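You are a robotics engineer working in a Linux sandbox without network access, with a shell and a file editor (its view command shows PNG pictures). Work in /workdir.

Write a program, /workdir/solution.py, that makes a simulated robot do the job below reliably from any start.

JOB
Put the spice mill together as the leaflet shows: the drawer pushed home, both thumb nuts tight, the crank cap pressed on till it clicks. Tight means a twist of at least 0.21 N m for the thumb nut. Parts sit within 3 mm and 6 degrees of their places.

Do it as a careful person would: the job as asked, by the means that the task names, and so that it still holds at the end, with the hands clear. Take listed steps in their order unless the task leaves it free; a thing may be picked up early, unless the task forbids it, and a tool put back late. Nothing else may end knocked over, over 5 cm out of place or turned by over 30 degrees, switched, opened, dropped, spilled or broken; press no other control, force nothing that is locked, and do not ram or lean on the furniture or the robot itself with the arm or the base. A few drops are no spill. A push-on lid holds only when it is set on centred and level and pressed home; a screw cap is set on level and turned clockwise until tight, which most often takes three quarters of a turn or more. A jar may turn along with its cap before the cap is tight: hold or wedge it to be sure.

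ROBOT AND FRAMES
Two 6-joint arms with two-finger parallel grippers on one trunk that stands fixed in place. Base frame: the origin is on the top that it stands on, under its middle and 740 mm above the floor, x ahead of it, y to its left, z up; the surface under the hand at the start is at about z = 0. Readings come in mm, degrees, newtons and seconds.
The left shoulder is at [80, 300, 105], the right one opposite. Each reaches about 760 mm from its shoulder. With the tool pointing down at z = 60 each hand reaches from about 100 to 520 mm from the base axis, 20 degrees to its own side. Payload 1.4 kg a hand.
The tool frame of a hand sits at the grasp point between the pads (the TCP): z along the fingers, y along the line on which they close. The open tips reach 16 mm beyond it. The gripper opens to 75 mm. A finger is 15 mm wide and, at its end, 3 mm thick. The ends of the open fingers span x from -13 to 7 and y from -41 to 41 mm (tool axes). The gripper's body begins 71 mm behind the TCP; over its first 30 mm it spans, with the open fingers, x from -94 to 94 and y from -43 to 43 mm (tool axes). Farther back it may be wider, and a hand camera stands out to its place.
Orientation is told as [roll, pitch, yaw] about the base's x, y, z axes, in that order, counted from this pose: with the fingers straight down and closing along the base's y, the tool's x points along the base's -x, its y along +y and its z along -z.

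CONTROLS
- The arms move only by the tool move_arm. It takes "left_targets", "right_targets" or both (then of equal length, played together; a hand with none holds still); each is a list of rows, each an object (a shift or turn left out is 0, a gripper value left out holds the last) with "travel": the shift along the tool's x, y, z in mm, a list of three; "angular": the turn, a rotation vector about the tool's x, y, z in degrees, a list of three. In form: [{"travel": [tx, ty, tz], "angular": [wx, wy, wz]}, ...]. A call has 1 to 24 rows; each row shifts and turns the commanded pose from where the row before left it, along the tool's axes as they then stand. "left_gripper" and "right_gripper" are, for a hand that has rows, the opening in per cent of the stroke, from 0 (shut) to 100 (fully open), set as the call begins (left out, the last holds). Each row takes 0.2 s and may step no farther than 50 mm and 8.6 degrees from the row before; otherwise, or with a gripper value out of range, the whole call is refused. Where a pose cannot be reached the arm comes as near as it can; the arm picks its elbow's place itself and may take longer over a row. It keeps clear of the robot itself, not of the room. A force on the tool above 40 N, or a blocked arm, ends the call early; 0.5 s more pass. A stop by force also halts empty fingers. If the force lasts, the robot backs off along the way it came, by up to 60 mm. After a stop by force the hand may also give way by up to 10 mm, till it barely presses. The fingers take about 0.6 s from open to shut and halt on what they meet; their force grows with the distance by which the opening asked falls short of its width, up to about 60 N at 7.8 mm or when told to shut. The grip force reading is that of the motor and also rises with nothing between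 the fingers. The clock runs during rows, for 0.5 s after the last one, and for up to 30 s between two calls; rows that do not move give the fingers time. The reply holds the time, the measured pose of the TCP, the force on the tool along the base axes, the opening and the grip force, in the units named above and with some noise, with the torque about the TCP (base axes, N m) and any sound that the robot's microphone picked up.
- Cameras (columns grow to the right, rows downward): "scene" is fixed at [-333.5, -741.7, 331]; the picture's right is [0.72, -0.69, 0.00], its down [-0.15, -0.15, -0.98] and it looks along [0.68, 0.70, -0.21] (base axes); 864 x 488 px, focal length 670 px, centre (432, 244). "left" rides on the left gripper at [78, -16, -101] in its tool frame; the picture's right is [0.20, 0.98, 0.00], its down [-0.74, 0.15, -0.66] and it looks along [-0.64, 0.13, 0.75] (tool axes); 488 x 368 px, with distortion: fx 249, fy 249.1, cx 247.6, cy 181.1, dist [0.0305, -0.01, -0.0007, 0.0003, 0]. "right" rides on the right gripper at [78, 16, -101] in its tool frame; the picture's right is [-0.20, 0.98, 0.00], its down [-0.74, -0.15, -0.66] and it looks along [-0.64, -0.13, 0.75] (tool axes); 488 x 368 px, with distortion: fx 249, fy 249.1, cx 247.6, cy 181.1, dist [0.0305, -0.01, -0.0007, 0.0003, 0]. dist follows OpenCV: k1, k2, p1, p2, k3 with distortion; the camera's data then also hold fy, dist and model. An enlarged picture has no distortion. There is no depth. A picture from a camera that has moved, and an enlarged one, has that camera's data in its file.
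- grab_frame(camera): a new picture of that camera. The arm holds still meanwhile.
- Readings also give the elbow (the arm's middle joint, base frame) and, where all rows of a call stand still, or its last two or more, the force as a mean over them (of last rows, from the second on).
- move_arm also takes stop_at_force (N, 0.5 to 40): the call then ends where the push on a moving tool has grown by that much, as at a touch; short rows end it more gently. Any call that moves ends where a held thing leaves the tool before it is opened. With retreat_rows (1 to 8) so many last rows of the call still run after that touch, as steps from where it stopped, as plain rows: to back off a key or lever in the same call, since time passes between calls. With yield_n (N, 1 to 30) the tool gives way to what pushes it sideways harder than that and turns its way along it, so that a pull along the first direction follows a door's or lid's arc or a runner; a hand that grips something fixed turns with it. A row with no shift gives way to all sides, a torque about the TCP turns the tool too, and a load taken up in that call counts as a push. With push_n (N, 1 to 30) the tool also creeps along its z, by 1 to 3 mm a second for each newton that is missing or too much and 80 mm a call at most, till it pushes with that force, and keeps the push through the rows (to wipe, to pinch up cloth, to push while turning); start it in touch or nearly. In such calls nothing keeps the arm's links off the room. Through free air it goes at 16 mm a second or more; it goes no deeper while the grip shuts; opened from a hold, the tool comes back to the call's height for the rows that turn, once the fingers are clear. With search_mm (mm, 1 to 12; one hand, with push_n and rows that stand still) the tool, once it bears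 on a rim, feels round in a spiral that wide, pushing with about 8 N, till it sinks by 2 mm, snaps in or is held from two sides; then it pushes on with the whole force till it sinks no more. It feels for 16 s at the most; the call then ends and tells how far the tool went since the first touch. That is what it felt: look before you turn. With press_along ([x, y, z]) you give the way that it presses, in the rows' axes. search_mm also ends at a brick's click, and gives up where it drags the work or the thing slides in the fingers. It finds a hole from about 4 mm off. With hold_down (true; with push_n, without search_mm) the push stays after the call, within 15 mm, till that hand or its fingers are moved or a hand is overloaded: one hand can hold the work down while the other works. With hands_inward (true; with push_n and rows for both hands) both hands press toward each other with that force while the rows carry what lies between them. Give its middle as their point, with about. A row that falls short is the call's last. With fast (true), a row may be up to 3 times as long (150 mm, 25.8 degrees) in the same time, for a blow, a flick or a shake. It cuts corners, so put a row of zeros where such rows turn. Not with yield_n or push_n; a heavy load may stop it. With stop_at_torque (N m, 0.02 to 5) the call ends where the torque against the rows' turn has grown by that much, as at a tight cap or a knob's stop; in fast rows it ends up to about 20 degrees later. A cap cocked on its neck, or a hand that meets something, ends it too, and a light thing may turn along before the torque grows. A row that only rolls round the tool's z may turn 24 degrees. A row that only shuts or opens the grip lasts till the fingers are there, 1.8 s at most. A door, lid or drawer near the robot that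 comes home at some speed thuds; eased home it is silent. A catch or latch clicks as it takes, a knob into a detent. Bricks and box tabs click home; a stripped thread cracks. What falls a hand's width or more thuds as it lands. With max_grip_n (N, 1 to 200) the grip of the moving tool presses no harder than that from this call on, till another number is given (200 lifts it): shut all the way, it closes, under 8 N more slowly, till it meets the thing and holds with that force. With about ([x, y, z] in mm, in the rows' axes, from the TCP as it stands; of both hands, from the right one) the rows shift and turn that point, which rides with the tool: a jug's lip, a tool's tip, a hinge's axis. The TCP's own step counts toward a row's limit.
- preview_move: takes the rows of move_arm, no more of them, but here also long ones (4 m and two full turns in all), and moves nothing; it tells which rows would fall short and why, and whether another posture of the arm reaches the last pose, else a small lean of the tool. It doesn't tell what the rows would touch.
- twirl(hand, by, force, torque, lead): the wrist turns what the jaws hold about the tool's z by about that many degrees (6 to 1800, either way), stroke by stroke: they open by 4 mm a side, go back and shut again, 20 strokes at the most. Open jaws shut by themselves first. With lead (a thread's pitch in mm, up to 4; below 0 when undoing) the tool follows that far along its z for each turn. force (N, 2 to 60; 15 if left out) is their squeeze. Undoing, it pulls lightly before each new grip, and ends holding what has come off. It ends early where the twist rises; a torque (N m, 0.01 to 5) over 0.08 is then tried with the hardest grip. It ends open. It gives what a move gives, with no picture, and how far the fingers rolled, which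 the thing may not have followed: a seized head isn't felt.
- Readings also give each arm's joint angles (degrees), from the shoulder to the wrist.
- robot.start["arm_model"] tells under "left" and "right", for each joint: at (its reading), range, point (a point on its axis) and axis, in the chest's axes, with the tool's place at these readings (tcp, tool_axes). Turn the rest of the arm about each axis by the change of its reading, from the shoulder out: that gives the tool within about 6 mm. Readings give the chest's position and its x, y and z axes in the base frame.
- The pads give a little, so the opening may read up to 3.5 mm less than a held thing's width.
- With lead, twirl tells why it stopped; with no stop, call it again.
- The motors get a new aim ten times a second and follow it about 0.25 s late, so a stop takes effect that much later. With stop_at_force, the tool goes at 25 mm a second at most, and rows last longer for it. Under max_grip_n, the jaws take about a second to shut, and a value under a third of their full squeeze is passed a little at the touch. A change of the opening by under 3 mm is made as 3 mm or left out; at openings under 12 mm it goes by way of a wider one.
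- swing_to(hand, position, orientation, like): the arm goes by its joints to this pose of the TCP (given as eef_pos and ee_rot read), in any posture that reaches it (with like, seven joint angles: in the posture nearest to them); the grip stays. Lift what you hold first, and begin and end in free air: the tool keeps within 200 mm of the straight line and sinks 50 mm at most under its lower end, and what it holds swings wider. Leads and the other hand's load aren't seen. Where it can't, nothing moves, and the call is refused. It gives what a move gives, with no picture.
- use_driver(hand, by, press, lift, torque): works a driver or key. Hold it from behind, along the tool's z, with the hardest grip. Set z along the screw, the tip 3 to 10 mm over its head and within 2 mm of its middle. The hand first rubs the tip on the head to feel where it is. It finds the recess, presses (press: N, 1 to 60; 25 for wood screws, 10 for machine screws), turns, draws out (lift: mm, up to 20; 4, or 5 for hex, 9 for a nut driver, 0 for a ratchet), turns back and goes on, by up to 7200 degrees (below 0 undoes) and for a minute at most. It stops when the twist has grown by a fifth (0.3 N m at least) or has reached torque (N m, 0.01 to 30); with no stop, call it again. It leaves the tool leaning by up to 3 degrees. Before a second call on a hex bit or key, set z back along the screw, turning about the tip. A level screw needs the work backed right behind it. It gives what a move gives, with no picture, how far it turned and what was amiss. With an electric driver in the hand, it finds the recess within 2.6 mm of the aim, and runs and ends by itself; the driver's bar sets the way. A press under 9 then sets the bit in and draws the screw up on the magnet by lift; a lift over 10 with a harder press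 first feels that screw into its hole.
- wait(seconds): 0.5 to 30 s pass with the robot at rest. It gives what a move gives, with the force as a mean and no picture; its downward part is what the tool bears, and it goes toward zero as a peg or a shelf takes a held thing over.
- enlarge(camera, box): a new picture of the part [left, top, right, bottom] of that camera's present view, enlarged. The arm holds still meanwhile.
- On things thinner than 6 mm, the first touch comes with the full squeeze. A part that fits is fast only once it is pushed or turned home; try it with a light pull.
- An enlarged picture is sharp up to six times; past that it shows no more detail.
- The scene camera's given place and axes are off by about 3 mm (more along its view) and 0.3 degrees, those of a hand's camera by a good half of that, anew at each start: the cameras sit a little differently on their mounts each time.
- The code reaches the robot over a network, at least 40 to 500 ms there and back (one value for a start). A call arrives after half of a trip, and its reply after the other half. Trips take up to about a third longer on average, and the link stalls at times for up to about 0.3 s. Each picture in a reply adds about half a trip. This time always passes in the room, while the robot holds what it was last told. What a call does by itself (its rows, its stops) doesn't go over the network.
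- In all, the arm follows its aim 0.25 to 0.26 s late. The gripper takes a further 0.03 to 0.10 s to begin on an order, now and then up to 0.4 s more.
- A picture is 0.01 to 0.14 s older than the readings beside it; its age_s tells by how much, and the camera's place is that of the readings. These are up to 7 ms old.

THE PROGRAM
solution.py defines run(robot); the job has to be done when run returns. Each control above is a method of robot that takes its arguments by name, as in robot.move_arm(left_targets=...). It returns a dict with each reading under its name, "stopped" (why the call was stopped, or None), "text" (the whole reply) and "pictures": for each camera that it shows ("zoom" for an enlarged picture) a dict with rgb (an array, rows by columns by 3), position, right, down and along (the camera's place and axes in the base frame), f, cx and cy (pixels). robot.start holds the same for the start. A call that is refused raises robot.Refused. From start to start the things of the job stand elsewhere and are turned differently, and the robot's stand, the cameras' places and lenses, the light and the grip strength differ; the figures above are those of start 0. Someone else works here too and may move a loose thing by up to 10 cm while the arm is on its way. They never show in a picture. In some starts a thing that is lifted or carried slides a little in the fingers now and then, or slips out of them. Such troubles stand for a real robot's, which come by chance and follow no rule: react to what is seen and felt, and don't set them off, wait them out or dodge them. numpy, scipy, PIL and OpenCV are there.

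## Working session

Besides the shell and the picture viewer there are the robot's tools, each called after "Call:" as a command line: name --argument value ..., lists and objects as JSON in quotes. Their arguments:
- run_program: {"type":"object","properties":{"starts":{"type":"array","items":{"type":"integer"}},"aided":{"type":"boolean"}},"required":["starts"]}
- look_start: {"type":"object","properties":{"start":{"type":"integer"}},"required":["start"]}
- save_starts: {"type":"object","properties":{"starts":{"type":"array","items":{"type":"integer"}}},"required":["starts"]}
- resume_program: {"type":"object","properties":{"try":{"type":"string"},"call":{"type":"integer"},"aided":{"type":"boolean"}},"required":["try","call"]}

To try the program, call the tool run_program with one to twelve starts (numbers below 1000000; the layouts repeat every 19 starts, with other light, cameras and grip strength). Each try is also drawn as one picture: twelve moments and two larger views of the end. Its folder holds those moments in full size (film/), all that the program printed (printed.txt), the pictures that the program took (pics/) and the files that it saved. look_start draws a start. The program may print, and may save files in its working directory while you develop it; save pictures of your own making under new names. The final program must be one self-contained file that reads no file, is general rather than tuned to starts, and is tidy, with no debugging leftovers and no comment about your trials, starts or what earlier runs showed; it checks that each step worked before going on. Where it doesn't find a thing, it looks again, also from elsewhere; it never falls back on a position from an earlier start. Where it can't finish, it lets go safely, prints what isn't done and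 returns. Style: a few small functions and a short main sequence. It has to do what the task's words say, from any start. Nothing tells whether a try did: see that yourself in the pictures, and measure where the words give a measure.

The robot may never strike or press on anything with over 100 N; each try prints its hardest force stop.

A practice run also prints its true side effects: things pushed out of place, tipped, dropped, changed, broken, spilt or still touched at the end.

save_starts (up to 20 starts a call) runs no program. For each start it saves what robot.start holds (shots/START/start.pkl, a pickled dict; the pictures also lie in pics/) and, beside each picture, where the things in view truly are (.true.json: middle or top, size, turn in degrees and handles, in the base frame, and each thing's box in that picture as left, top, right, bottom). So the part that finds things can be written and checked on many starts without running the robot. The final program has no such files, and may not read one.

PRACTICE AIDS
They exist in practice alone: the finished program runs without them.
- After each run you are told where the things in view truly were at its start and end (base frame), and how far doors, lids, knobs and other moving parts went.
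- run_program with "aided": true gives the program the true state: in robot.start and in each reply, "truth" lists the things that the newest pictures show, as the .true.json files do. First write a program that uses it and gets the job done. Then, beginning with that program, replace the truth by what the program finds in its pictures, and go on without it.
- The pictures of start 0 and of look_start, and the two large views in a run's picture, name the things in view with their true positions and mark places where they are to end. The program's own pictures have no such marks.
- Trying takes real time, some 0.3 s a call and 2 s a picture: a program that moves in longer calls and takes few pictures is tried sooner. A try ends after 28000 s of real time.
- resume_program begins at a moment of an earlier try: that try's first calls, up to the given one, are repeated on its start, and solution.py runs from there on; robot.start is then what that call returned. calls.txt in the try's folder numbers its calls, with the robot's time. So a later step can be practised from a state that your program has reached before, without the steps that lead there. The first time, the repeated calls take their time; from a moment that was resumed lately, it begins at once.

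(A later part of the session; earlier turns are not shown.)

```bash
cd /workdir; cat src/45_parts.py src/50_cell.py src/60_calibrate.py
```

```text
# ---------------------------------------------------------------- parts

def pinches(width, z0, z1, place=np.eye(4), merit=0.0):
    """Tool poses that pinch a strip from z0 to z1 of the place's axis, with their widths and merits."""
    pitches = np.arange(0, 181, 6)
    if z1 - z0 > 16:
        heights, spots = np.linspace(z0 + 5, z1 - 6, int((z1 - z0) / 12) + 1)[:, None] + 0 * pitches, shift(3, 0, -5)
    else:
        heights = (z0 + z1) / 2 + np.outer((0, 2, 3.5, 5), 2 * np.cos(np.radians(pitches)).clip(-0.5, 0.5))
        spots = shift([-1.5, 2.5], 0, [-11.5, -6])
    tools = combine(shift(z=heights) @ turn(Y, -pitches), DOWN, turn(Z, [0, 180]), spots)
    x, _, z = np.moveaxis(apply(inverse(tools), np.arange(z0, z1, 0.5)[:, None] * UP), -1, 0)
    touch = 0.5 * ((x < 4.5) & (x > np.interp(z, FINGER_Z, FINGER_BACK) + 2) & (abs(z) < 14.5)).sum(1)
    tools, touch = place @ tools[touch >= 3], touch[touch >= 3]
    side_view = 1 - abs(tools[:, 2, :3] @ (0.61, 0, -0.79))
    return tools, np.full(len(tools), float(width)), merit + 3 * np.log(touch.clip(0, 14)) + 2 * side_view


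REVERSIBLE = ("hopper", "pillar", "bridge", "spacer", "ring")


def attitudes(shape, folds, reversible):
    """Turns that stand for all the ways in which a part with this symmetry may lie."""
    if folds < 3:
        leans = [twist((0, 0, 0, 16 * np.cos(a), 16 * np.sin(a), 0)) for a in np.radians(np.arange(0, 360, 60))]
        return combine([np.eye(4), *leans], turn(Z, np.arange(0, 360 / folds, 7.5)))
    count = int(max(0.05 * shape.size ** 2, 120))
    tilts = np.degrees(np.arccos(np.linspace(1, -1, count)))
    return (turn(Z, 137.5 * np.arange(count)) @ turn(Y, tilts))[tilts < (97 if reversible else 181)]


class Part(Body):
    """A part of the mill: how it may be held, and where and how it goes on.

    seat is its place in the mill's frame, and it comes there from the direction way. At each of the
    gates, so many mm before its seat, it meets a guide. It may be let go at any of the stops, and
    then settles by the motion slump.
    """

    def __init__(self, name, shape, weight, folds, strips, seat, gates, stops=(0,), way=UP, slump=np.eye(4)):
        super().__init__(shape, None)
        self.name, self.weight, self.seat, self.way = name, weight, shift(*seat), np.array(way)
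        self.gates, self.stops, self.slump = gates, np.array(stops), slump
        self.spins, self.placed = turn(Z, np.arange(folds) * 360 / folds), False
        self.attitudes = attitudes(shape, folds, name in REVERSIBLE)
        self.grasps, self.widths, self.merits = (np.concatenate(column) for column in zip(*strips))


def parts_list():
    """The parts in the leaflet's order."""
    knob, across = shift(z=25.8) @ turn(Y, -90), turn(Z, 90)
    return [
        Part("drawer", DRAWER, 0.7, 1, [*(pinches(56.4, 8, 35.5, shift(16) @ turn(Z, yaw)) for yaw in (0, 180)),
                                   *(pinches(9.8, 20, 35.5, shift(-0.7, y) @ turn(Z, yaw), -2)
                                     for y, yaw in ((-17, 90), (17, 270))),
                                   *(pinches(17.4, 22, 35, knob @ turn(Z, yaw)) for yaw in (150, 180, 210))],
             (-52, 0, 13), [(87, "mill")], stops=(0, 12, 24, 36, 48), way=(-1, 0, 0)),
        Part("bush", BUSH, 0.35, 24, [pinches(24, 8, 17)], (0, 0, 64), [(8, "mill")]),
        Part("shaft", SHAFT, 1.1, 24, [pinches(8, 40, 90), pinches(6.5, 117, 131, merit=-9)], (0, 0, 67), [(14, "bush")]),
        Part("burr", BURR, 3.5, 2, [pinches(58, 8, 38, turn(Z, yaw)) for yaw in range(0, 180, 15)],
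             (0, 0, 72), [(127, None), (103, "mill")], stops=(0, 12, 24)),
        Part("hopper", HOPPER, 1.3, 24, [pinches(50.6, 8, 48)], (0, 0, 104), [(95, None), (6, "burr")]),
        *(Part("pillar", PILLAR, 0.15, 24, [pinches(16, 10, 66)], (0, y, 80.3), [(95, "mill")], (0, 12)) for y in RODS),
        Part("bridge", BRIDGE, 1.4, 2, [pinches(22, 0, 8, shift(y=y) @ across, -abs(y) / 20) for y in (-26, -13, 0, 13)],
             (0, 0, 152.4), [(47, "shaft"), (37, None), (30, None), (23, "mill")]),
        *(Part("nut", NUT, 0.4, 24, [pinches(28, 4, 14)], (0, y, 160.4), [(15, "mill")], (6,)) for y in RODS),
        Part("spacer", SPACER, 0.05, 24, [pinches(18, 0, 14)], (0, 0, 160.4), [(39, "shaft"), (29, None), (22, None)]),
        Part("ring", RING, 0.1, 24, [pinches(34, 0, 9)], (0, 0, 174.4), [(25, "shaft"), (15, None), (8, None)]),
        Part("crank", CRANK, 0.8, 1, [pinches(width, 0, 8, shift(y=y) @ turn(Z, yaw), y / 20)
                                      for width, y in ((22, 0), (14, -32)) for yaw in (90, 270)], (0, 0, 183.4), [(16, "shaft"), (6, None)],
             slump=twist((0, 0, 0, 11, 0, 0), (0, -13, 0))),
        Part("cap", CAP, 0.05, 24, [pinches(20, 0, 13)], (0, 0, 191.4), [(8, "crank")], (4,))]


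# ---------------------------------------------------------------- keeping clear

def finger_spheres():
    rows = []
    for z in (14.9, 11, 7, 2, -4, -11, -20, -30, -42):
        radius, back = max(1.5, 0.62 * np.interp(z, FINGER_Z, FINGER_THICK)), np.interp(z, FINGER_Z, FINGER_BACK)
        count = int((6 - back) / max(3.5, 1.6 * radius)) + 1
        rows += [(x, radius, z, radius) for x in np.linspace(6 - 0.7 * radius, back + 0.9 * radius, count)]
    return np.array(rows)


FINGER_SPHERES = finger_spheres()
HAND_SPHERES = np.array([
    *FINGER_SPHERES, *(FINGER_SPHERES * (1, -1, 1, 1)),
    *((x, y, -63.5, 6.5) for x in np.linspace(-91, 2, 9) for y in np.linspace(-39, 39, 8)),
    *((x, y, -82, 19) for x in np.linspace(-80, -9, 4) for y in (-28, 0, 28)),
    *((-44, 0, z, 37) for z in (-105, -130, -155, -180)), (-85, 0, -100, 24)])
JAW_SIDES = np.r_[np.repeat((0.5, -0.5), len(FINGER_SPHERES)), np.zeros(len(HAND_SPHERES) - 2 * len(FINGER_SPHERES))]


def hand_spheres(arm, gaps, cargo):
    """Centres in the tool frame, for each gap, and radii that cover the hand, its camera and its cargo."""
    camera = apply(arm.mount, (0, 0, -10))
    centres = HAND_SPHERES[:, :3] + np.multiply.outer(np.outer(gaps, JAW_SIDES), (0, 1, 0))
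    rest = np.r_[np.linspace((-16, 0, -121), camera, 8), cargo]
    return (np.concatenate([centres, np.broadcast_to(rest, (len(gaps), *rest.shape))], 1),
            np.r_[HAND_SPHERES[:, 3], [11] * 7, 23, np.full(len(cargo), 4.0)])


def link_spheres(links):
    """Centres and radii that cover base, upper arm, forearm and wrist."""
    shoulder, elbow, wrist, flange, _ = links
    spots = [(shoulder, (-20, 0, -60), 50), (shoulder, (0, 0, 0), 50),
             *((elbow, (0, 0, z), 40) for z in (-220, -176, -132, -88, -44)), (elbow, (0, 0, 0), 50),
             *((wrist, (x, 0, z), 38) for x, z in ((-52, -215), (-44, -175), (-33, -130), (-22, -85), (-11, -42))),
             (wrist, (0, 0, 0), 45), (flange, (-66, 0, 0), 46)]
    return np.stack([apply(frame, spot) for frame, spot, _ in spots], -2), np.array([r for *_, r in spots], float)


def clearance(arm, joints, gaps, bodies, cargo=np.zeros((0, 3)), enough=12.0):
    """The room, up to enough mm, that the arm has at each row of joints; negative on a collision."""
    room = np.full(len(joints), -99.0)
    within = leeway(joints) >= 0
    if not within.any():
        return room
    links = arm.links(joints[within])
    centres, radii = hand_spheres(arm, np.broadcast_to(gaps, len(joints))[within], cargo)
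    hand, (limbs, limb_radii) = apply(links[-1], centres), link_spheres(links)
    coarse = (radii > 15) | (np.arange(len(radii)) % 9 == 0)
    least = (length(hand[:, coarse, None] - limbs[:, None, :10]) - radii[coarse, None] - limb_radii[:10]).min((1, 2)) - 9
    points, radii = np.concatenate([hand, limbs[:, 4:]], 1), np.r_[radii, limb_radii[4:] + 5]
    least = np.minimum(least, (points[..., 2] - radii).min(1))
    for body in bodies:
        near = (least > -3) & (body.distance(links[-1][:, :3, 3], 0) < 450)
        if near.any():
            least[near] = np.minimum(least[near], (body.distance(points[near], radii + enough) - radii).min(1))
    room[within] = least.clip(None, enough)
    return room


class Cell:
    """Both arms and all that is known to stand round them."""

    def __init__(self, robot):
        self.arms = [Arm(robot, name) for name in ("left", "right")]
        self.mill, self.backdrop, self.unseen = Body(MILL, None), Body(BACKDROP, None), Body(UNSEEN, np.eye(4))
        self.boards = [Body(BURR_BOARD, None), Body(PARTS_BOARD, None)]
        self.parts = parts_list()

    def other(self, arm):
        return self.arms[arm is self.arms[0]]

    def part(self, name):
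        return next(part for part in self.parts if part.name == name)

    def occluders(self, *without):
        return [body for body in (self.mill, *self.boards, *self.parts) if body.pose is not None and body not in without]

    def things(self, *without):
        keep_out = [body for body in (self.backdrop, self.unseen, Body(STAND, np.eye(4))) if body.pose is not None]
        return self.occluders(*without) + keep_out

    def around(self, arm, *without):
        """All that this arm may run into."""
        other = self.other(arm)
        return self.things(arm.load, *without) + other.bodies(other.joints)

    def when_alone(self, arm, *without):
        """All that this arm may run into once the other one is parked."""
        other = self.other(arm)
        return self.things(*without) + other.bodies(other.rest)[:2]

    def move_mill(self, motion):
        for body in [self.mill, *(part for part in self.parts if part.placed)]:
            body.pose = motion @ body.pose

    def route(self, arm, goal):
        """Waypoints from the arm's aim to the goal that keep clear of everything."""
        bodies = self.around(arm)
        cargo = apply(arm.in_hand, arm.load.shape.cloud(6)) if arm.load else np.zeros((0, 3))

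        def room(joints):
            return clearance(arm, joints, arm.gap, bodies, cargo)

        def is_clear(*waypoints):
            path = np.concatenate([np.linspace(a, b, int(abs(b - a).max() / 2) + 2)
                                   for a, b in zip(waypoints, waypoints[1:])])
            tools = frames(path)[-1][:, :3, 3]
            needed = np.minimum(np.minimum(ends[0] - 1 + length(tools - tools[0]) / 10,
                                           ends[1] - 1 + length(tools - tools[-1]) / 10), 11)
            return all((room(path[k::4]) >= needed[k::4]).all() for k in range(min(4, len(path))))

        start = arm.goal.clip(*LIMITS.T)
        ends = room(np.array([start, goal])).clip(None, 3)
        if is_clear(start, goal):
            return [goal]
        tucked = [np.r_[end[0], REST[1:4], end[4:]] for end in (start, goal)]
        mix = RANDOM.random((300, 1))
        vias = start * mix + goal * (1 - mix) + RANDOM.normal(size=(300, 6)) * 14 - (0, 14, 6, 0, 0, 0)
        vias = vias[room(vias) > 11]
        vias = vias[np.argsort(abs(vias - start).max(1) + abs(vias - goal).max(1))]
        raised = [end - (0, 12, 4, 4, 0, 0) for end in (start, goal)]
        for waypoints in [*([via] for via in vias[:30:2]), raised, tucked, [raised[0], *tucked, raised[1]],
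                          *([raised[0], via, raised[1]] for via in vias[:40]), *([via] for via in vias[30:])]:
            if is_clear(start, *waypoints, goal):
                return [*waypoints, goal]
        raise Trouble(f"the {arm.name} arm finds no clear way")

    def travel(self, arm, goal):
        arm.glide(*self.route(arm, goal), pace=0.8 if arm.load else 1.0)

    def park(self, arm):
        if abs(arm.rest - arm.goal).max() > 1:
            self.travel(arm, arm.rest)

    def viewpoints(self, arm, target, distances, count=6000):
        """Joint angles and camera places that have the target in the free part of the picture."""
        spread = RANDOM.uniform(-1, 1, (7, count))
        tools = turn(Z, 180 * spread[0]) @ turn(Y, 80 * abs(spread[1])) @ DOWN @ turn(Z, 180 * spread[2])
        sight = unit(np.c_[0.2 * spread[3], -0.38 + 0.1 * spread[4], np.ones(count)])
        spots = apply(arm.mount, sight * np.interp(spread[5], (-1, 1), distances)[:, None])
        tools[:, :3, 3] = target - (tools[:, :3, :3] @ spots[..., None])[..., 0]
        joints = arm.solve(tools)
        within = leeway(joints) > 3
        return joints[within], (tools[within] @ arm.mount)[:, :3, 3]

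    def look_from(self, arm, target, distances, merit, spare=10.0, keep_off=()):
        """Takes the arm to the clear viewpoint that has the most merit(directions to the eye)."""
        joints, eyes = self.viewpoints(arm, target, distances)
        order = np.argsort(abs(joints - arm.goal).max(1) / 250 - merit(unit(eyes - target)))
        bodies = self.around(arm)
        for batch in np.array_split(order, len(order) // 40 + 1):
            for i in batch[clearance(arm, joints[batch], arm.gap, [*bodies, *keep_off], enough=spare + 1) > spare]:
                if not any(body.hides(eyes[i], target[None], 3.0)[0] and body.distance(target[None])[0] > 3
                           for body in bodies + arm.bodies(joints[i])[:3]):
                    try:
                        route = self.route(arm, joints[i])
                    except Trouble:
                        continue
                    return arm.glide(*route)
        raise Trouble(f"the {arm.name} arm finds no place to look from")


# ---------------------------------------------------------------- calibration

def rise(arm):
    """Lifts the hand straight up, tilting it as far as the wrist needs, and shuts the fingers."""
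    path = [arm.solve(shift(z=h) @ twist((0, 0, 0, *(-0.3 * h * frames(arm.aim)[0][:3, 1])), arm.tool[:3, 3]) @ arm.tool)
            for h in np.linspace(25, 125, 5)]
    arm.play(path)
    arm.reset_aim()
    arm.grip(0)


def level_grid(height, low, high, step):
    """Points on a level plane, as an array of rows along x and columns along y."""
    x, y = np.meshgrid(*(np.arange(a, b, step) for a, b in zip(low, high)), indexing="ij")
    return np.dstack([x, y, np.full(x.shape, height)])


def set_level(view, pose, height):
    """The level pose on the table whose face at this height lies on the same line of sight as that of pose."""
    ray = apply(pose, height * UP) - view.eye
    x, y, _ = view.eye + ray * (height - view.eye[Z]) / ray[Z]
    return shift(x, y) @ turn(Z, np.degrees(np.arctan2(pose[1, 0], pose[0, 0])))


def sight_mill(view, pose, reach):
    """Fits the mill body in one view from a rough pose. Gives the score and the fitted pose."""
    body = Body(MILL, pose)
    rolls = [twist(np.r_[0, 0, 0, roll * unit(body.middle - view.eye)], view.eye) for roll in (0, -2.5, 2.5, -5, 5)]
    starts = [(*slide(view, [Body(MILL, roll @ pose)], reach), roll) for roll in rolls[:1 if reach < 20 else 5]]
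    _, slid, roll = max(starts, key=lambda start: start[0])
    pose = slid @ roll @ pose
    fit = Fit([view], [Body(MILL, pose)], apply(pose, MILL.middle), (15, 4), 5)
    return fit.score, fit.motion @ pose


def mill_guesses(view):
    """Poses of the mill body under the largest green patches of the view."""
    points = level_grid(DECK, (150, -450), (560, 450), 4)
    colours = cv2.remap(view.rgb, np.float32(view.project(points)), None, cv2.INTER_LINEAR)
    red, green, blue = np.moveaxis(colours + 4.0, -1, 0)
    share = cv2.blur(((green > 1.17 * red) & (green > 0.85 * blue) & (blue > 0.9 * red)) * 1.0, (35, 31))
    for _ in range(3):
        best = np.unravel_index(share.argmax(), share.shape)
        if share[best] < 0.3:
            return
        plateau = (share > 0.93 * share[best]) & (length(points - points[best]) < 90)
        share[length(points - points[best]) < 90] = 0
        yield shift(*points[plateau].mean(0)[:2])


def find_mill(cell, arm):
    """Looks along the table for the mill body, and again at it if it lies at the picture's edge."""
    spots = [(370.0, y) for y in (0, -170, 170, -80, 80, 0)]
    for _ in range(8):
        if not spots:
            break
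        cell.look_from(arm, np.array([*spots.pop(0), DECK]), (330, 420), lambda way: way[:, Z], spare=25)
        view = arm.picture()
        for guess in mill_guesses(view):
            fits = (sight_mill(view, guess @ turn(Z, yaw), 24) for yaw in (0, -15, 15, -30, 30))
            pose = next((pose for score, pose in fits if score > 0.45), None)
            if pose is not None and view.sees(apply(pose, MILL.points)).mean() > 0.85:
                return set_level(view, pose, DECK)
    raise Trouble("the mill body is not to be seen")


def calibrate(cell, arm, wanted=8):
    """Learns the arm's errors from views of the mill body out of many directions."""
    middle, ways = apply(cell.mill.pose, (-10, 0, 80)), []

    def novelty(way):
        return np.min([angle_between(way, old) / 40 for old in ways] + [1 + way[:, 2]], 0)

    for _ in range(2 * wanted):
        known = len(arm.sightings) > 1
        cell.look_from(arm, middle, (230, 330) if known else (290, 380), novelty, spare=12 if known else 25)
        view = arm.picture(middle, 105 if known else 135)
        ways.append(unit(view.eye - middle))
        score, pose = sight_mill(view, cell.mill.pose, 14 if known else 44)
        if score > 0.45:
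            arm.sightings.append((arm.joints, cell.mill.pose @ inverse(pose) @ view.pose))
            arm.learn()
        if len(arm.sightings) == wanted:
            return
    raise Trouble(f"the {arm.name} arm could not be calibrated")


def square_up(cell):
    """Moves the mill's pose, and all that is measured from it, till the arms' feet are where they belong."""
    for _ in range(3):
        left, right = (arm.foot[:3, 3] + arm.errors[:3] for arm in cell.arms)
        x, y, _ = (left + right) / 2
        motion = shift(60) @ turn(Z, np.degrees(np.arctan2(*(left - right)[:2]))) @ shift(-x, -y)
        cell.mill.pose = cell.backdrop.pose = motion @ cell.mill.pose
        for arm in cell.arms:
            arm.sightings = [(joints, motion @ camera) for joints, camera in arm.sightings]
            arm.learn()


def prepare(cell):
    for arm in cell.arms:
        rise(arm)
    find_mill(cell)
    for arm in cell.arms:
        cell.park(cell.other(arm))
        calibrate(cell, arm)
    square_up(cell)
```

```bash
cd /workdir; cat src/65_survey.py src/70_plan.py src/80_handle.py
```

```text
# ---------------------------------------------------------------- finding the parts

# Ranges of log(red / green), log(blue / green) and log(green / that of the bright surroundings).
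PAINTS = {"hopper": ((0.3, 1.1), (-1.8, -0.25), (-3, 1)), "drawer": ((0.1, 0.55), (-0.8, -0.1), (-3, -0.35)),
          "ring": ((0.5, 2), (-0.4, 0.3), (-3, 1)), "cap": ((0.5, 2), (-0.4, 0.3), (-3, 1)),
          "nut": ((-0.05, 0.45), (-3, -0.55), (-3, 2)), "bush": ((-0.05, 0.45), (-3, -0.55), (-3, 2)),
          "crank": ((-0.3, 0.6), (-0.8, 0.3), (-4, -0.55)), "pillar": ((-0.3, 0.15), (-0.25, 0.3), (-4, -0.7)),
          "burr": ((-0.3, 0.06), (-0.12, 0.3), (-2, 0)), "shaft": ((-0.2, 0.13), (-0.25, 0.2), (-1.4, -0.25)),
          "bridge": ((-0.25, 0.08), (-0.13, 0.3), (-0.7, 2)), "spacer": ((-0.2, 0.1), (-0.2, 0.2), (-0.75, 2))}
CREAM, OAK = ((-0.12, 0.08), (-0.21, 0.03), (-0.6, 0.5)), ((0.08, 0.3), (-0.5, -0.18), (-1, 0.5))
WORK_LOW, WORK_HIGH = np.array([115.0, -720.0]), np.array([570.0, 720.0])


class Survey:
    """A whole picture of the table, in which the boards and the parts are sought."""

    def __init__(self, cell, arm):
        self.cell, self.arm, self.view = cell, arm, arm.picture()
        view = self.view
        rays = view.rays(np.dstack(np.meshgrid(*map(np.arange, view.size))))
        self.points = view.eye + rays * ((BOARD_TOP - view.eye[Z]) / rays[..., Z:].clip(None, -0.01))
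        self.free = np.uint8(((self.points[..., :2] > WORK_LOW) & (self.points[..., :2] < WORK_HIGH)).all(-1))
        for body in [*view.blockers, *cell.occluders(*cell.boards)]:
            self.cover(body.pose, body.shape.pieces)
        red, green, blue = np.moveaxis(np.log(cv2.GaussianBlur(view.rgb, (0, 0), 0.8) + 3.0), -1, 0)
        self.tones = np.dstack([red - green, blue - green, green - np.percentile(np.r_[green[self.free > 0], 0], 80)])

    def cover(self, pose, pieces):
        """Leaves the pixels of these pieces out of the search."""
        for corners in pieces:
            outline = cv2.convexHull(np.int32(self.view.project(apply(pose, corners)).clip(-9999, 9999)))
            cv2.fillConvexPoly(self.free, outline, 0)
            cv2.polylines(self.free, [outline], True, 0, 4)

    def painted(self, paint):
        low, high = np.transpose(paint)
        return np.float32(((self.tones > low) & (self.tones < high)).all(-1) * self.free)

    def find_board(self, board, side):
        view, mill = self.view, self.cell.mill.pose
        points = level_grid(BOARD_TOP, (100, mill[Y, 3] + 300 * side - 220), (600, mill[Y, 3] + 300 * side + 220), 4)
        evidence = cv2.remap(self.painted(CREAM) - self.painted(OAK), np.float32(view.project(points)), None, cv2.INTER_LINEAR)
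        share = cv2.blur(evidence, (60, 72), borderType=cv2.BORDER_CONSTANT)
        poses = shift(*points[share >= share.max() - 0.003].mean(0)[:2]) @ turn(Z, np.arange(-12, 13, 2))
        slides = [slide(view, [Body(board.shape, pose)], 16) for pose in poses]
        best = np.argmax([score for score, _ in slides])
        body = Body(board.shape, slides[best][1] @ poses[best])
        fit = Fit([view], [body], body.middle, (6, 1), 5)
        note("board", side, share.max(), fit.score)
        if share.max() > 0.5 and fit.score > 0.3:
            board.pose = set_level(view, fit.motion @ body.pose, BOARD_TOP)

    def candidates(self, part):
        """Points where there are corners or curves amid the part's colour."""
        busy = np.array([cv2.blur(edges * self.free, (19, 19)) for edges in self.view.edge_maps[:, MARGIN:-MARGIN, MARGIN:-MARGIN]])
        promise = np.minimum(busy[:4], busy[4:]).max(0) * cv2.blur(self.painted(PAINTS[part.name]), (13, 13))
        for _ in range(3):
            point = self.points.reshape(-1, 3)[promise.argmax()]
            if promise.max() > 0.012:
                yield point
            promise[length(self.points - point) < part.shape.size / 2 + 5] = 0

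    def guesses(self, part, point):
        """A score and a pose near the point for each way that the part may lie."""
        view, shape, paint = self.view, part.shape, with_margin([self.painted(PAINTS[part.name])])
        reach, ray = min(view.pixels(0.4 * shape.size + 8, point), MARGIN), point - view.eye
        for attitude in part.attitudes:
            corners = apply(attitude, np.concatenate(shape.pieces))
            middle = apply(attitude, shape.core).mean(0)
            pose = shift(*point + ray / ray[Z] * (middle[Z] - corners[:, Z].min() - 2) - middle) @ attitude
            pixels, across = view.lines(shape, pose, shape.outline(apply(inverse(pose), view.eye), 110))
            scores = view.match(pixels, across, reach) * (0.3 + 0.7 * sweep(paint, 0, view.project(apply(pose, shape.core)), reach))
            yield scores.max(), view.best_turn(scores, pixels.mean(0)) @ pose

    def find_part(self, part):
        cell, shape = self.cell, part.shape
        options = [sorted(self.guesses(part, point), key=lambda guess: -guess[0]) for point in self.candidates(part)]
        for guesses in sorted(options, key=lambda guesses: -guesses[0][0])[:2]:
            middle = apply(guesses[0][1], shape.middle)
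            if guesses[0][0] < 0.22:
                return
            close = self.arm.picture(middle, 0.5 * shape.size + 8)
            poses = [pose for _, pose in guesses if length(apply(pose, shape.middle) - middle) < 0.3 * shape.size][:10]
            score, pose = best_fit(cell, [close], part, poses, (8, 12), 3)
            score, pose = best_fit(cell, [close], part, [pose], (8, 12), 1.5)
            core = apply(pose, shape.core)
            column, row = np.int32(self.view.project(core).clip(0, self.view.size - 1)).T
            painted = self.painted(PAINTS[part.name])[row, column].mean()
            note("found", part.name, guesses[0][0], score, painted, apply(pose, shape.middle), angle_between(pose[:3, Z], UP), views=[close], part=part, pose=pose)
            if score > 0.4 and painted > 0.4 and close.sees(core).mean() > 0.85:
                part.pose = settle(cell, close, shape, pose)
                return self.cover(part.pose, shape.pieces)


def best_fit(cell, views, part, poses, spread, doubt):
    """The score and the pose of the best fit of the part that begins at one of the poses."""
    fits = [Fit(views, [Body(part.shape, pose)], apply(pose, part.shape.middle), spread, doubt, cell.occluders(part)) for pose in poses]
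    best = np.argmax([fit.score for fit in fits])
    return fits[best].score, fits[best].motion @ poses[best]


def ground(cell, points):
    """The height of the table or the board under each point."""
    on_board = [(abs(apply(inverse(board.pose), points)[..., :2]) < board.shape.high[:2] - 1).all(-1)
                for board in cell.boards if board.pose is not None]
    return BOARD_TOP * np.any(on_board, 0)


def settle(cell, view, shape, pose):
    """Stands a part that is nearly upright straight, and moves it along the line of sight onto the ground."""
    middle, plumb = apply(pose, shape.middle), UP * np.sign(pose[Z, Z])
    if angle_between(pose[:3, Z], plumb) < 5:
        pose = swing(pose[:3, Z], plumb, middle) @ pose
    points, ray = apply(pose, shape.points), middle - view.eye
    sunk = (ground(cell, points) - points[:, Z]).max()
    note("sunk", sunk)
    return shift(*ray / ray[Z] * sunk) @ pose if abs(sunk) < 6 else pose


# ---------------------------------------------------------------- planning

BACK, LIFT, SLACK, HOVER = shift(z=-45), shift(z=[22, 45]), 14.0, 18.0


def rate(arm, stations, bodies, spare=0.0):
    """How comfortably the arm takes each candidate through the stations (tool poses, gaps); -inf if not."""
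    room, margin = np.full((2, len(stations[0][0])), 99.0)
    for tools, _ in stations:
        margin = np.minimum(margin, leeway(arm.solve(tools)) - 2)
    for tools, gaps in stations:
        alive = np.minimum(room, margin) > spare
        room[alive] = np.minimum(room[alive], clearance(arm, arm.solve(tools[alive]), gaps[alive], bodies, enough=4))
    stretch = length(stations[0][0][:, :3, 3] - arm.foot[:3, 3]) / 150
    ratings = 3 * np.sqrt(abs(room - spare)) + margin.clip(0, 15) / 5 - stretch
    return np.where(np.minimum(room, margin) > spare, ratings, -np.inf)


def opened(widths):
    return np.minimum(widths + SLACK, STROKE)


def rate_picks(cell, arm, part, carry):
    """The rating and the best tool pose of each grasp, for taking the part through the motions of carry."""
    tools, widths = combine(part.pose, part.spins, part.grasps), np.tile(part.widths, len(part.spins))
    stations = [(tools, opened(widths) + 2), (tools, widths + 4), (tools @ shift(z=-20), opened(widths) + 4),
                (tools @ BACK, opened(widths) + 10)]
    ratings = rate(arm, stations, cell.when_alone(arm))
    good = np.isfinite(ratings)
    carried = rate(arm, [(motion @ tools[good], widths[good] + 6) for motion in carry], cell.when_alone(arm, part))
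    ratings[good] = np.minimum(ratings[good], carried)
    ratings, tools = ratings.reshape(len(part.spins), -1), tools.reshape(len(part.spins), -1, 4, 4)
    return ratings.max(0) + part.merits, tools[ratings.argmax(0), np.arange(len(part.grasps))]


def on_way(cell, part, distance):
    """The pose of the part so far before its seat."""
    return cell.mill.pose @ part.seat @ shift(*np.multiply.outer(part.way, distance))


def way_in(cell, part, drop):
    """Poses of the part from where its approach begins to where it is let go."""
    first = part.gates[0][0] + HOVER
    return on_way(cell, part, np.linspace(first, drop, int((first - drop) / 30) + 2))


def rate_placings(cell, arm, part, grasps, widths, spare=0.0):
    """The rating of each grasp for putting the part on, with the best spin of the part and the best drop."""
    widths, ratings = np.tile(widths, len(part.spins)), []
    for drop in part.stops:
        way = [combine(pose, part.spins, grasps) for pose in way_in(cell, part, drop)]
        stations = [(way[-1], opened(widths) - 4), *((tools, widths) for tools in way), (way[-1] @ BACK, opened(widths) - 4)]
        ratings.append(rate(arm, stations, cell.when_alone(arm, part), spare) - drop / 8)
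    ratings = np.reshape(ratings, (-1, len(grasps)))
    drop, spin = np.divmod(ratings.argmax(0), len(part.spins))
    return ratings.max(0), part.spins[spin], part.stops[drop]


# ---------------------------------------------------------------- handling

def refit(cell, views, part, spread, doubt, centre=None):
    """Fits a part in the views and gives the score."""
    others = cell.occluders(part)
    fit = Fit(views, [part], part.middle if centre is None else centre, spread, doubt, others)
    note("fit", part.name, fit.score, untwist(shift(*-part.middle) @ fit.motion @ shift(*part.middle)), views=views, part=part, fit=fit, others=others)
    part.pose = fit.motion @ part.pose
    return fit.score


def sight(cell, arm, part, spread, doubt):
    """Finds the part, within doubt mm of where it should be, in a close-up. Gives the score."""
    view = arm.picture(part.middle, 0.5 * part.shape.size + doubt + 6)
    slid = slide(view, [part], view.pixels(doubt, part.middle), cell.occluders(part))[1]
    note("slid", apply(slid, part.middle) - part.middle)
    part.pose = shift(*apply(slid, part.middle) - part.middle) @ part.pose
    return refit(cell, [view], part, spread, 1.5)


def check_hold(cell, arm):
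    """Measures how the part lies in the hand."""
    score = sight(cell, arm, arm.load, (1.5, 3), 4)
    arm.in_hand = inverse(arm.tool) @ arm.load.pose
    return score


def close_in(cell, arm, part, tool, opening):
    """Brings the open fingers round the part, looking at it from just behind the grasp and from there."""
    grasp = inverse(part.pose) @ tool
    cell.travel(arm, arm.solve(tool @ BACK))
    arm.line(tool @ shift(z=-35), opening=opening, free=True)
    sight(cell, arm, part, (2.5, 1.5), 8)
    arm.line(part.pose @ grasp @ shift(z=-25), part.pose @ grasp, free=True)
    sight(cell, arm, part, (1.5, 1), 2)
    arm.reach(part.pose @ grasp, tries=4)
    note("at grasp", untwist(inverse(part.pose @ grasp) @ arm.tool), inverse(grasp)[:3, 3])


def take(cell, arm, part, tool, width):
    grasp = inverse(part.pose) @ tool
    close_in(cell, arm, part, tool, opened(width))
    arm.grip(width - 10)
    note("gripped", arm.gap, width, arm.reply[arm.name + "_finger_force"], untwist(inverse(part.pose @ grasp) @ arm.tool))
    if abs(arm.gap + 1.5 - width) > 4:
        raise Trouble(f"the {part.name} is not between the fingers")
    arm.load, arm.in_hand = part, inverse(arm.tool) @ part.pose
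    arm.in_hand[1, 3] = inverse(grasp)[1, 3]


def pick(cell, part):
    options = []
    for arm in cell.arms:
        ratings, tools = rate_picks(cell, arm, part, LIFT)
        good = np.isfinite(ratings)
        if good.any():
            ratings[good] += rate_placings(cell, arm, part, part.grasps[good], part.widths[good])[0]
            best = ratings.argmax()
            options.append((ratings[best], arm, tools[best], part.widths[best]))
    rating, arm, tool, width = max(options, key=lambda option: option[0])
    note("pick", part.name, arm.name, rating, tool[:3, 2], tool[2, 0])
    if not np.isfinite(rating):
        raise Trouble("no direct way")
    cell.park(cell.other(arm))
    take(cell, arm, part, tool, width)
    arm.line(LIFT[-1] @ arm.tool)
    check_hold(cell, arm)
    return arm


def let_go(arm):
    arm.load = None
    arm.play([arm.joints] * 2, min(arm.gap + 11, STROKE))
    arm.line(arm.tool @ BACK, step=15)
```

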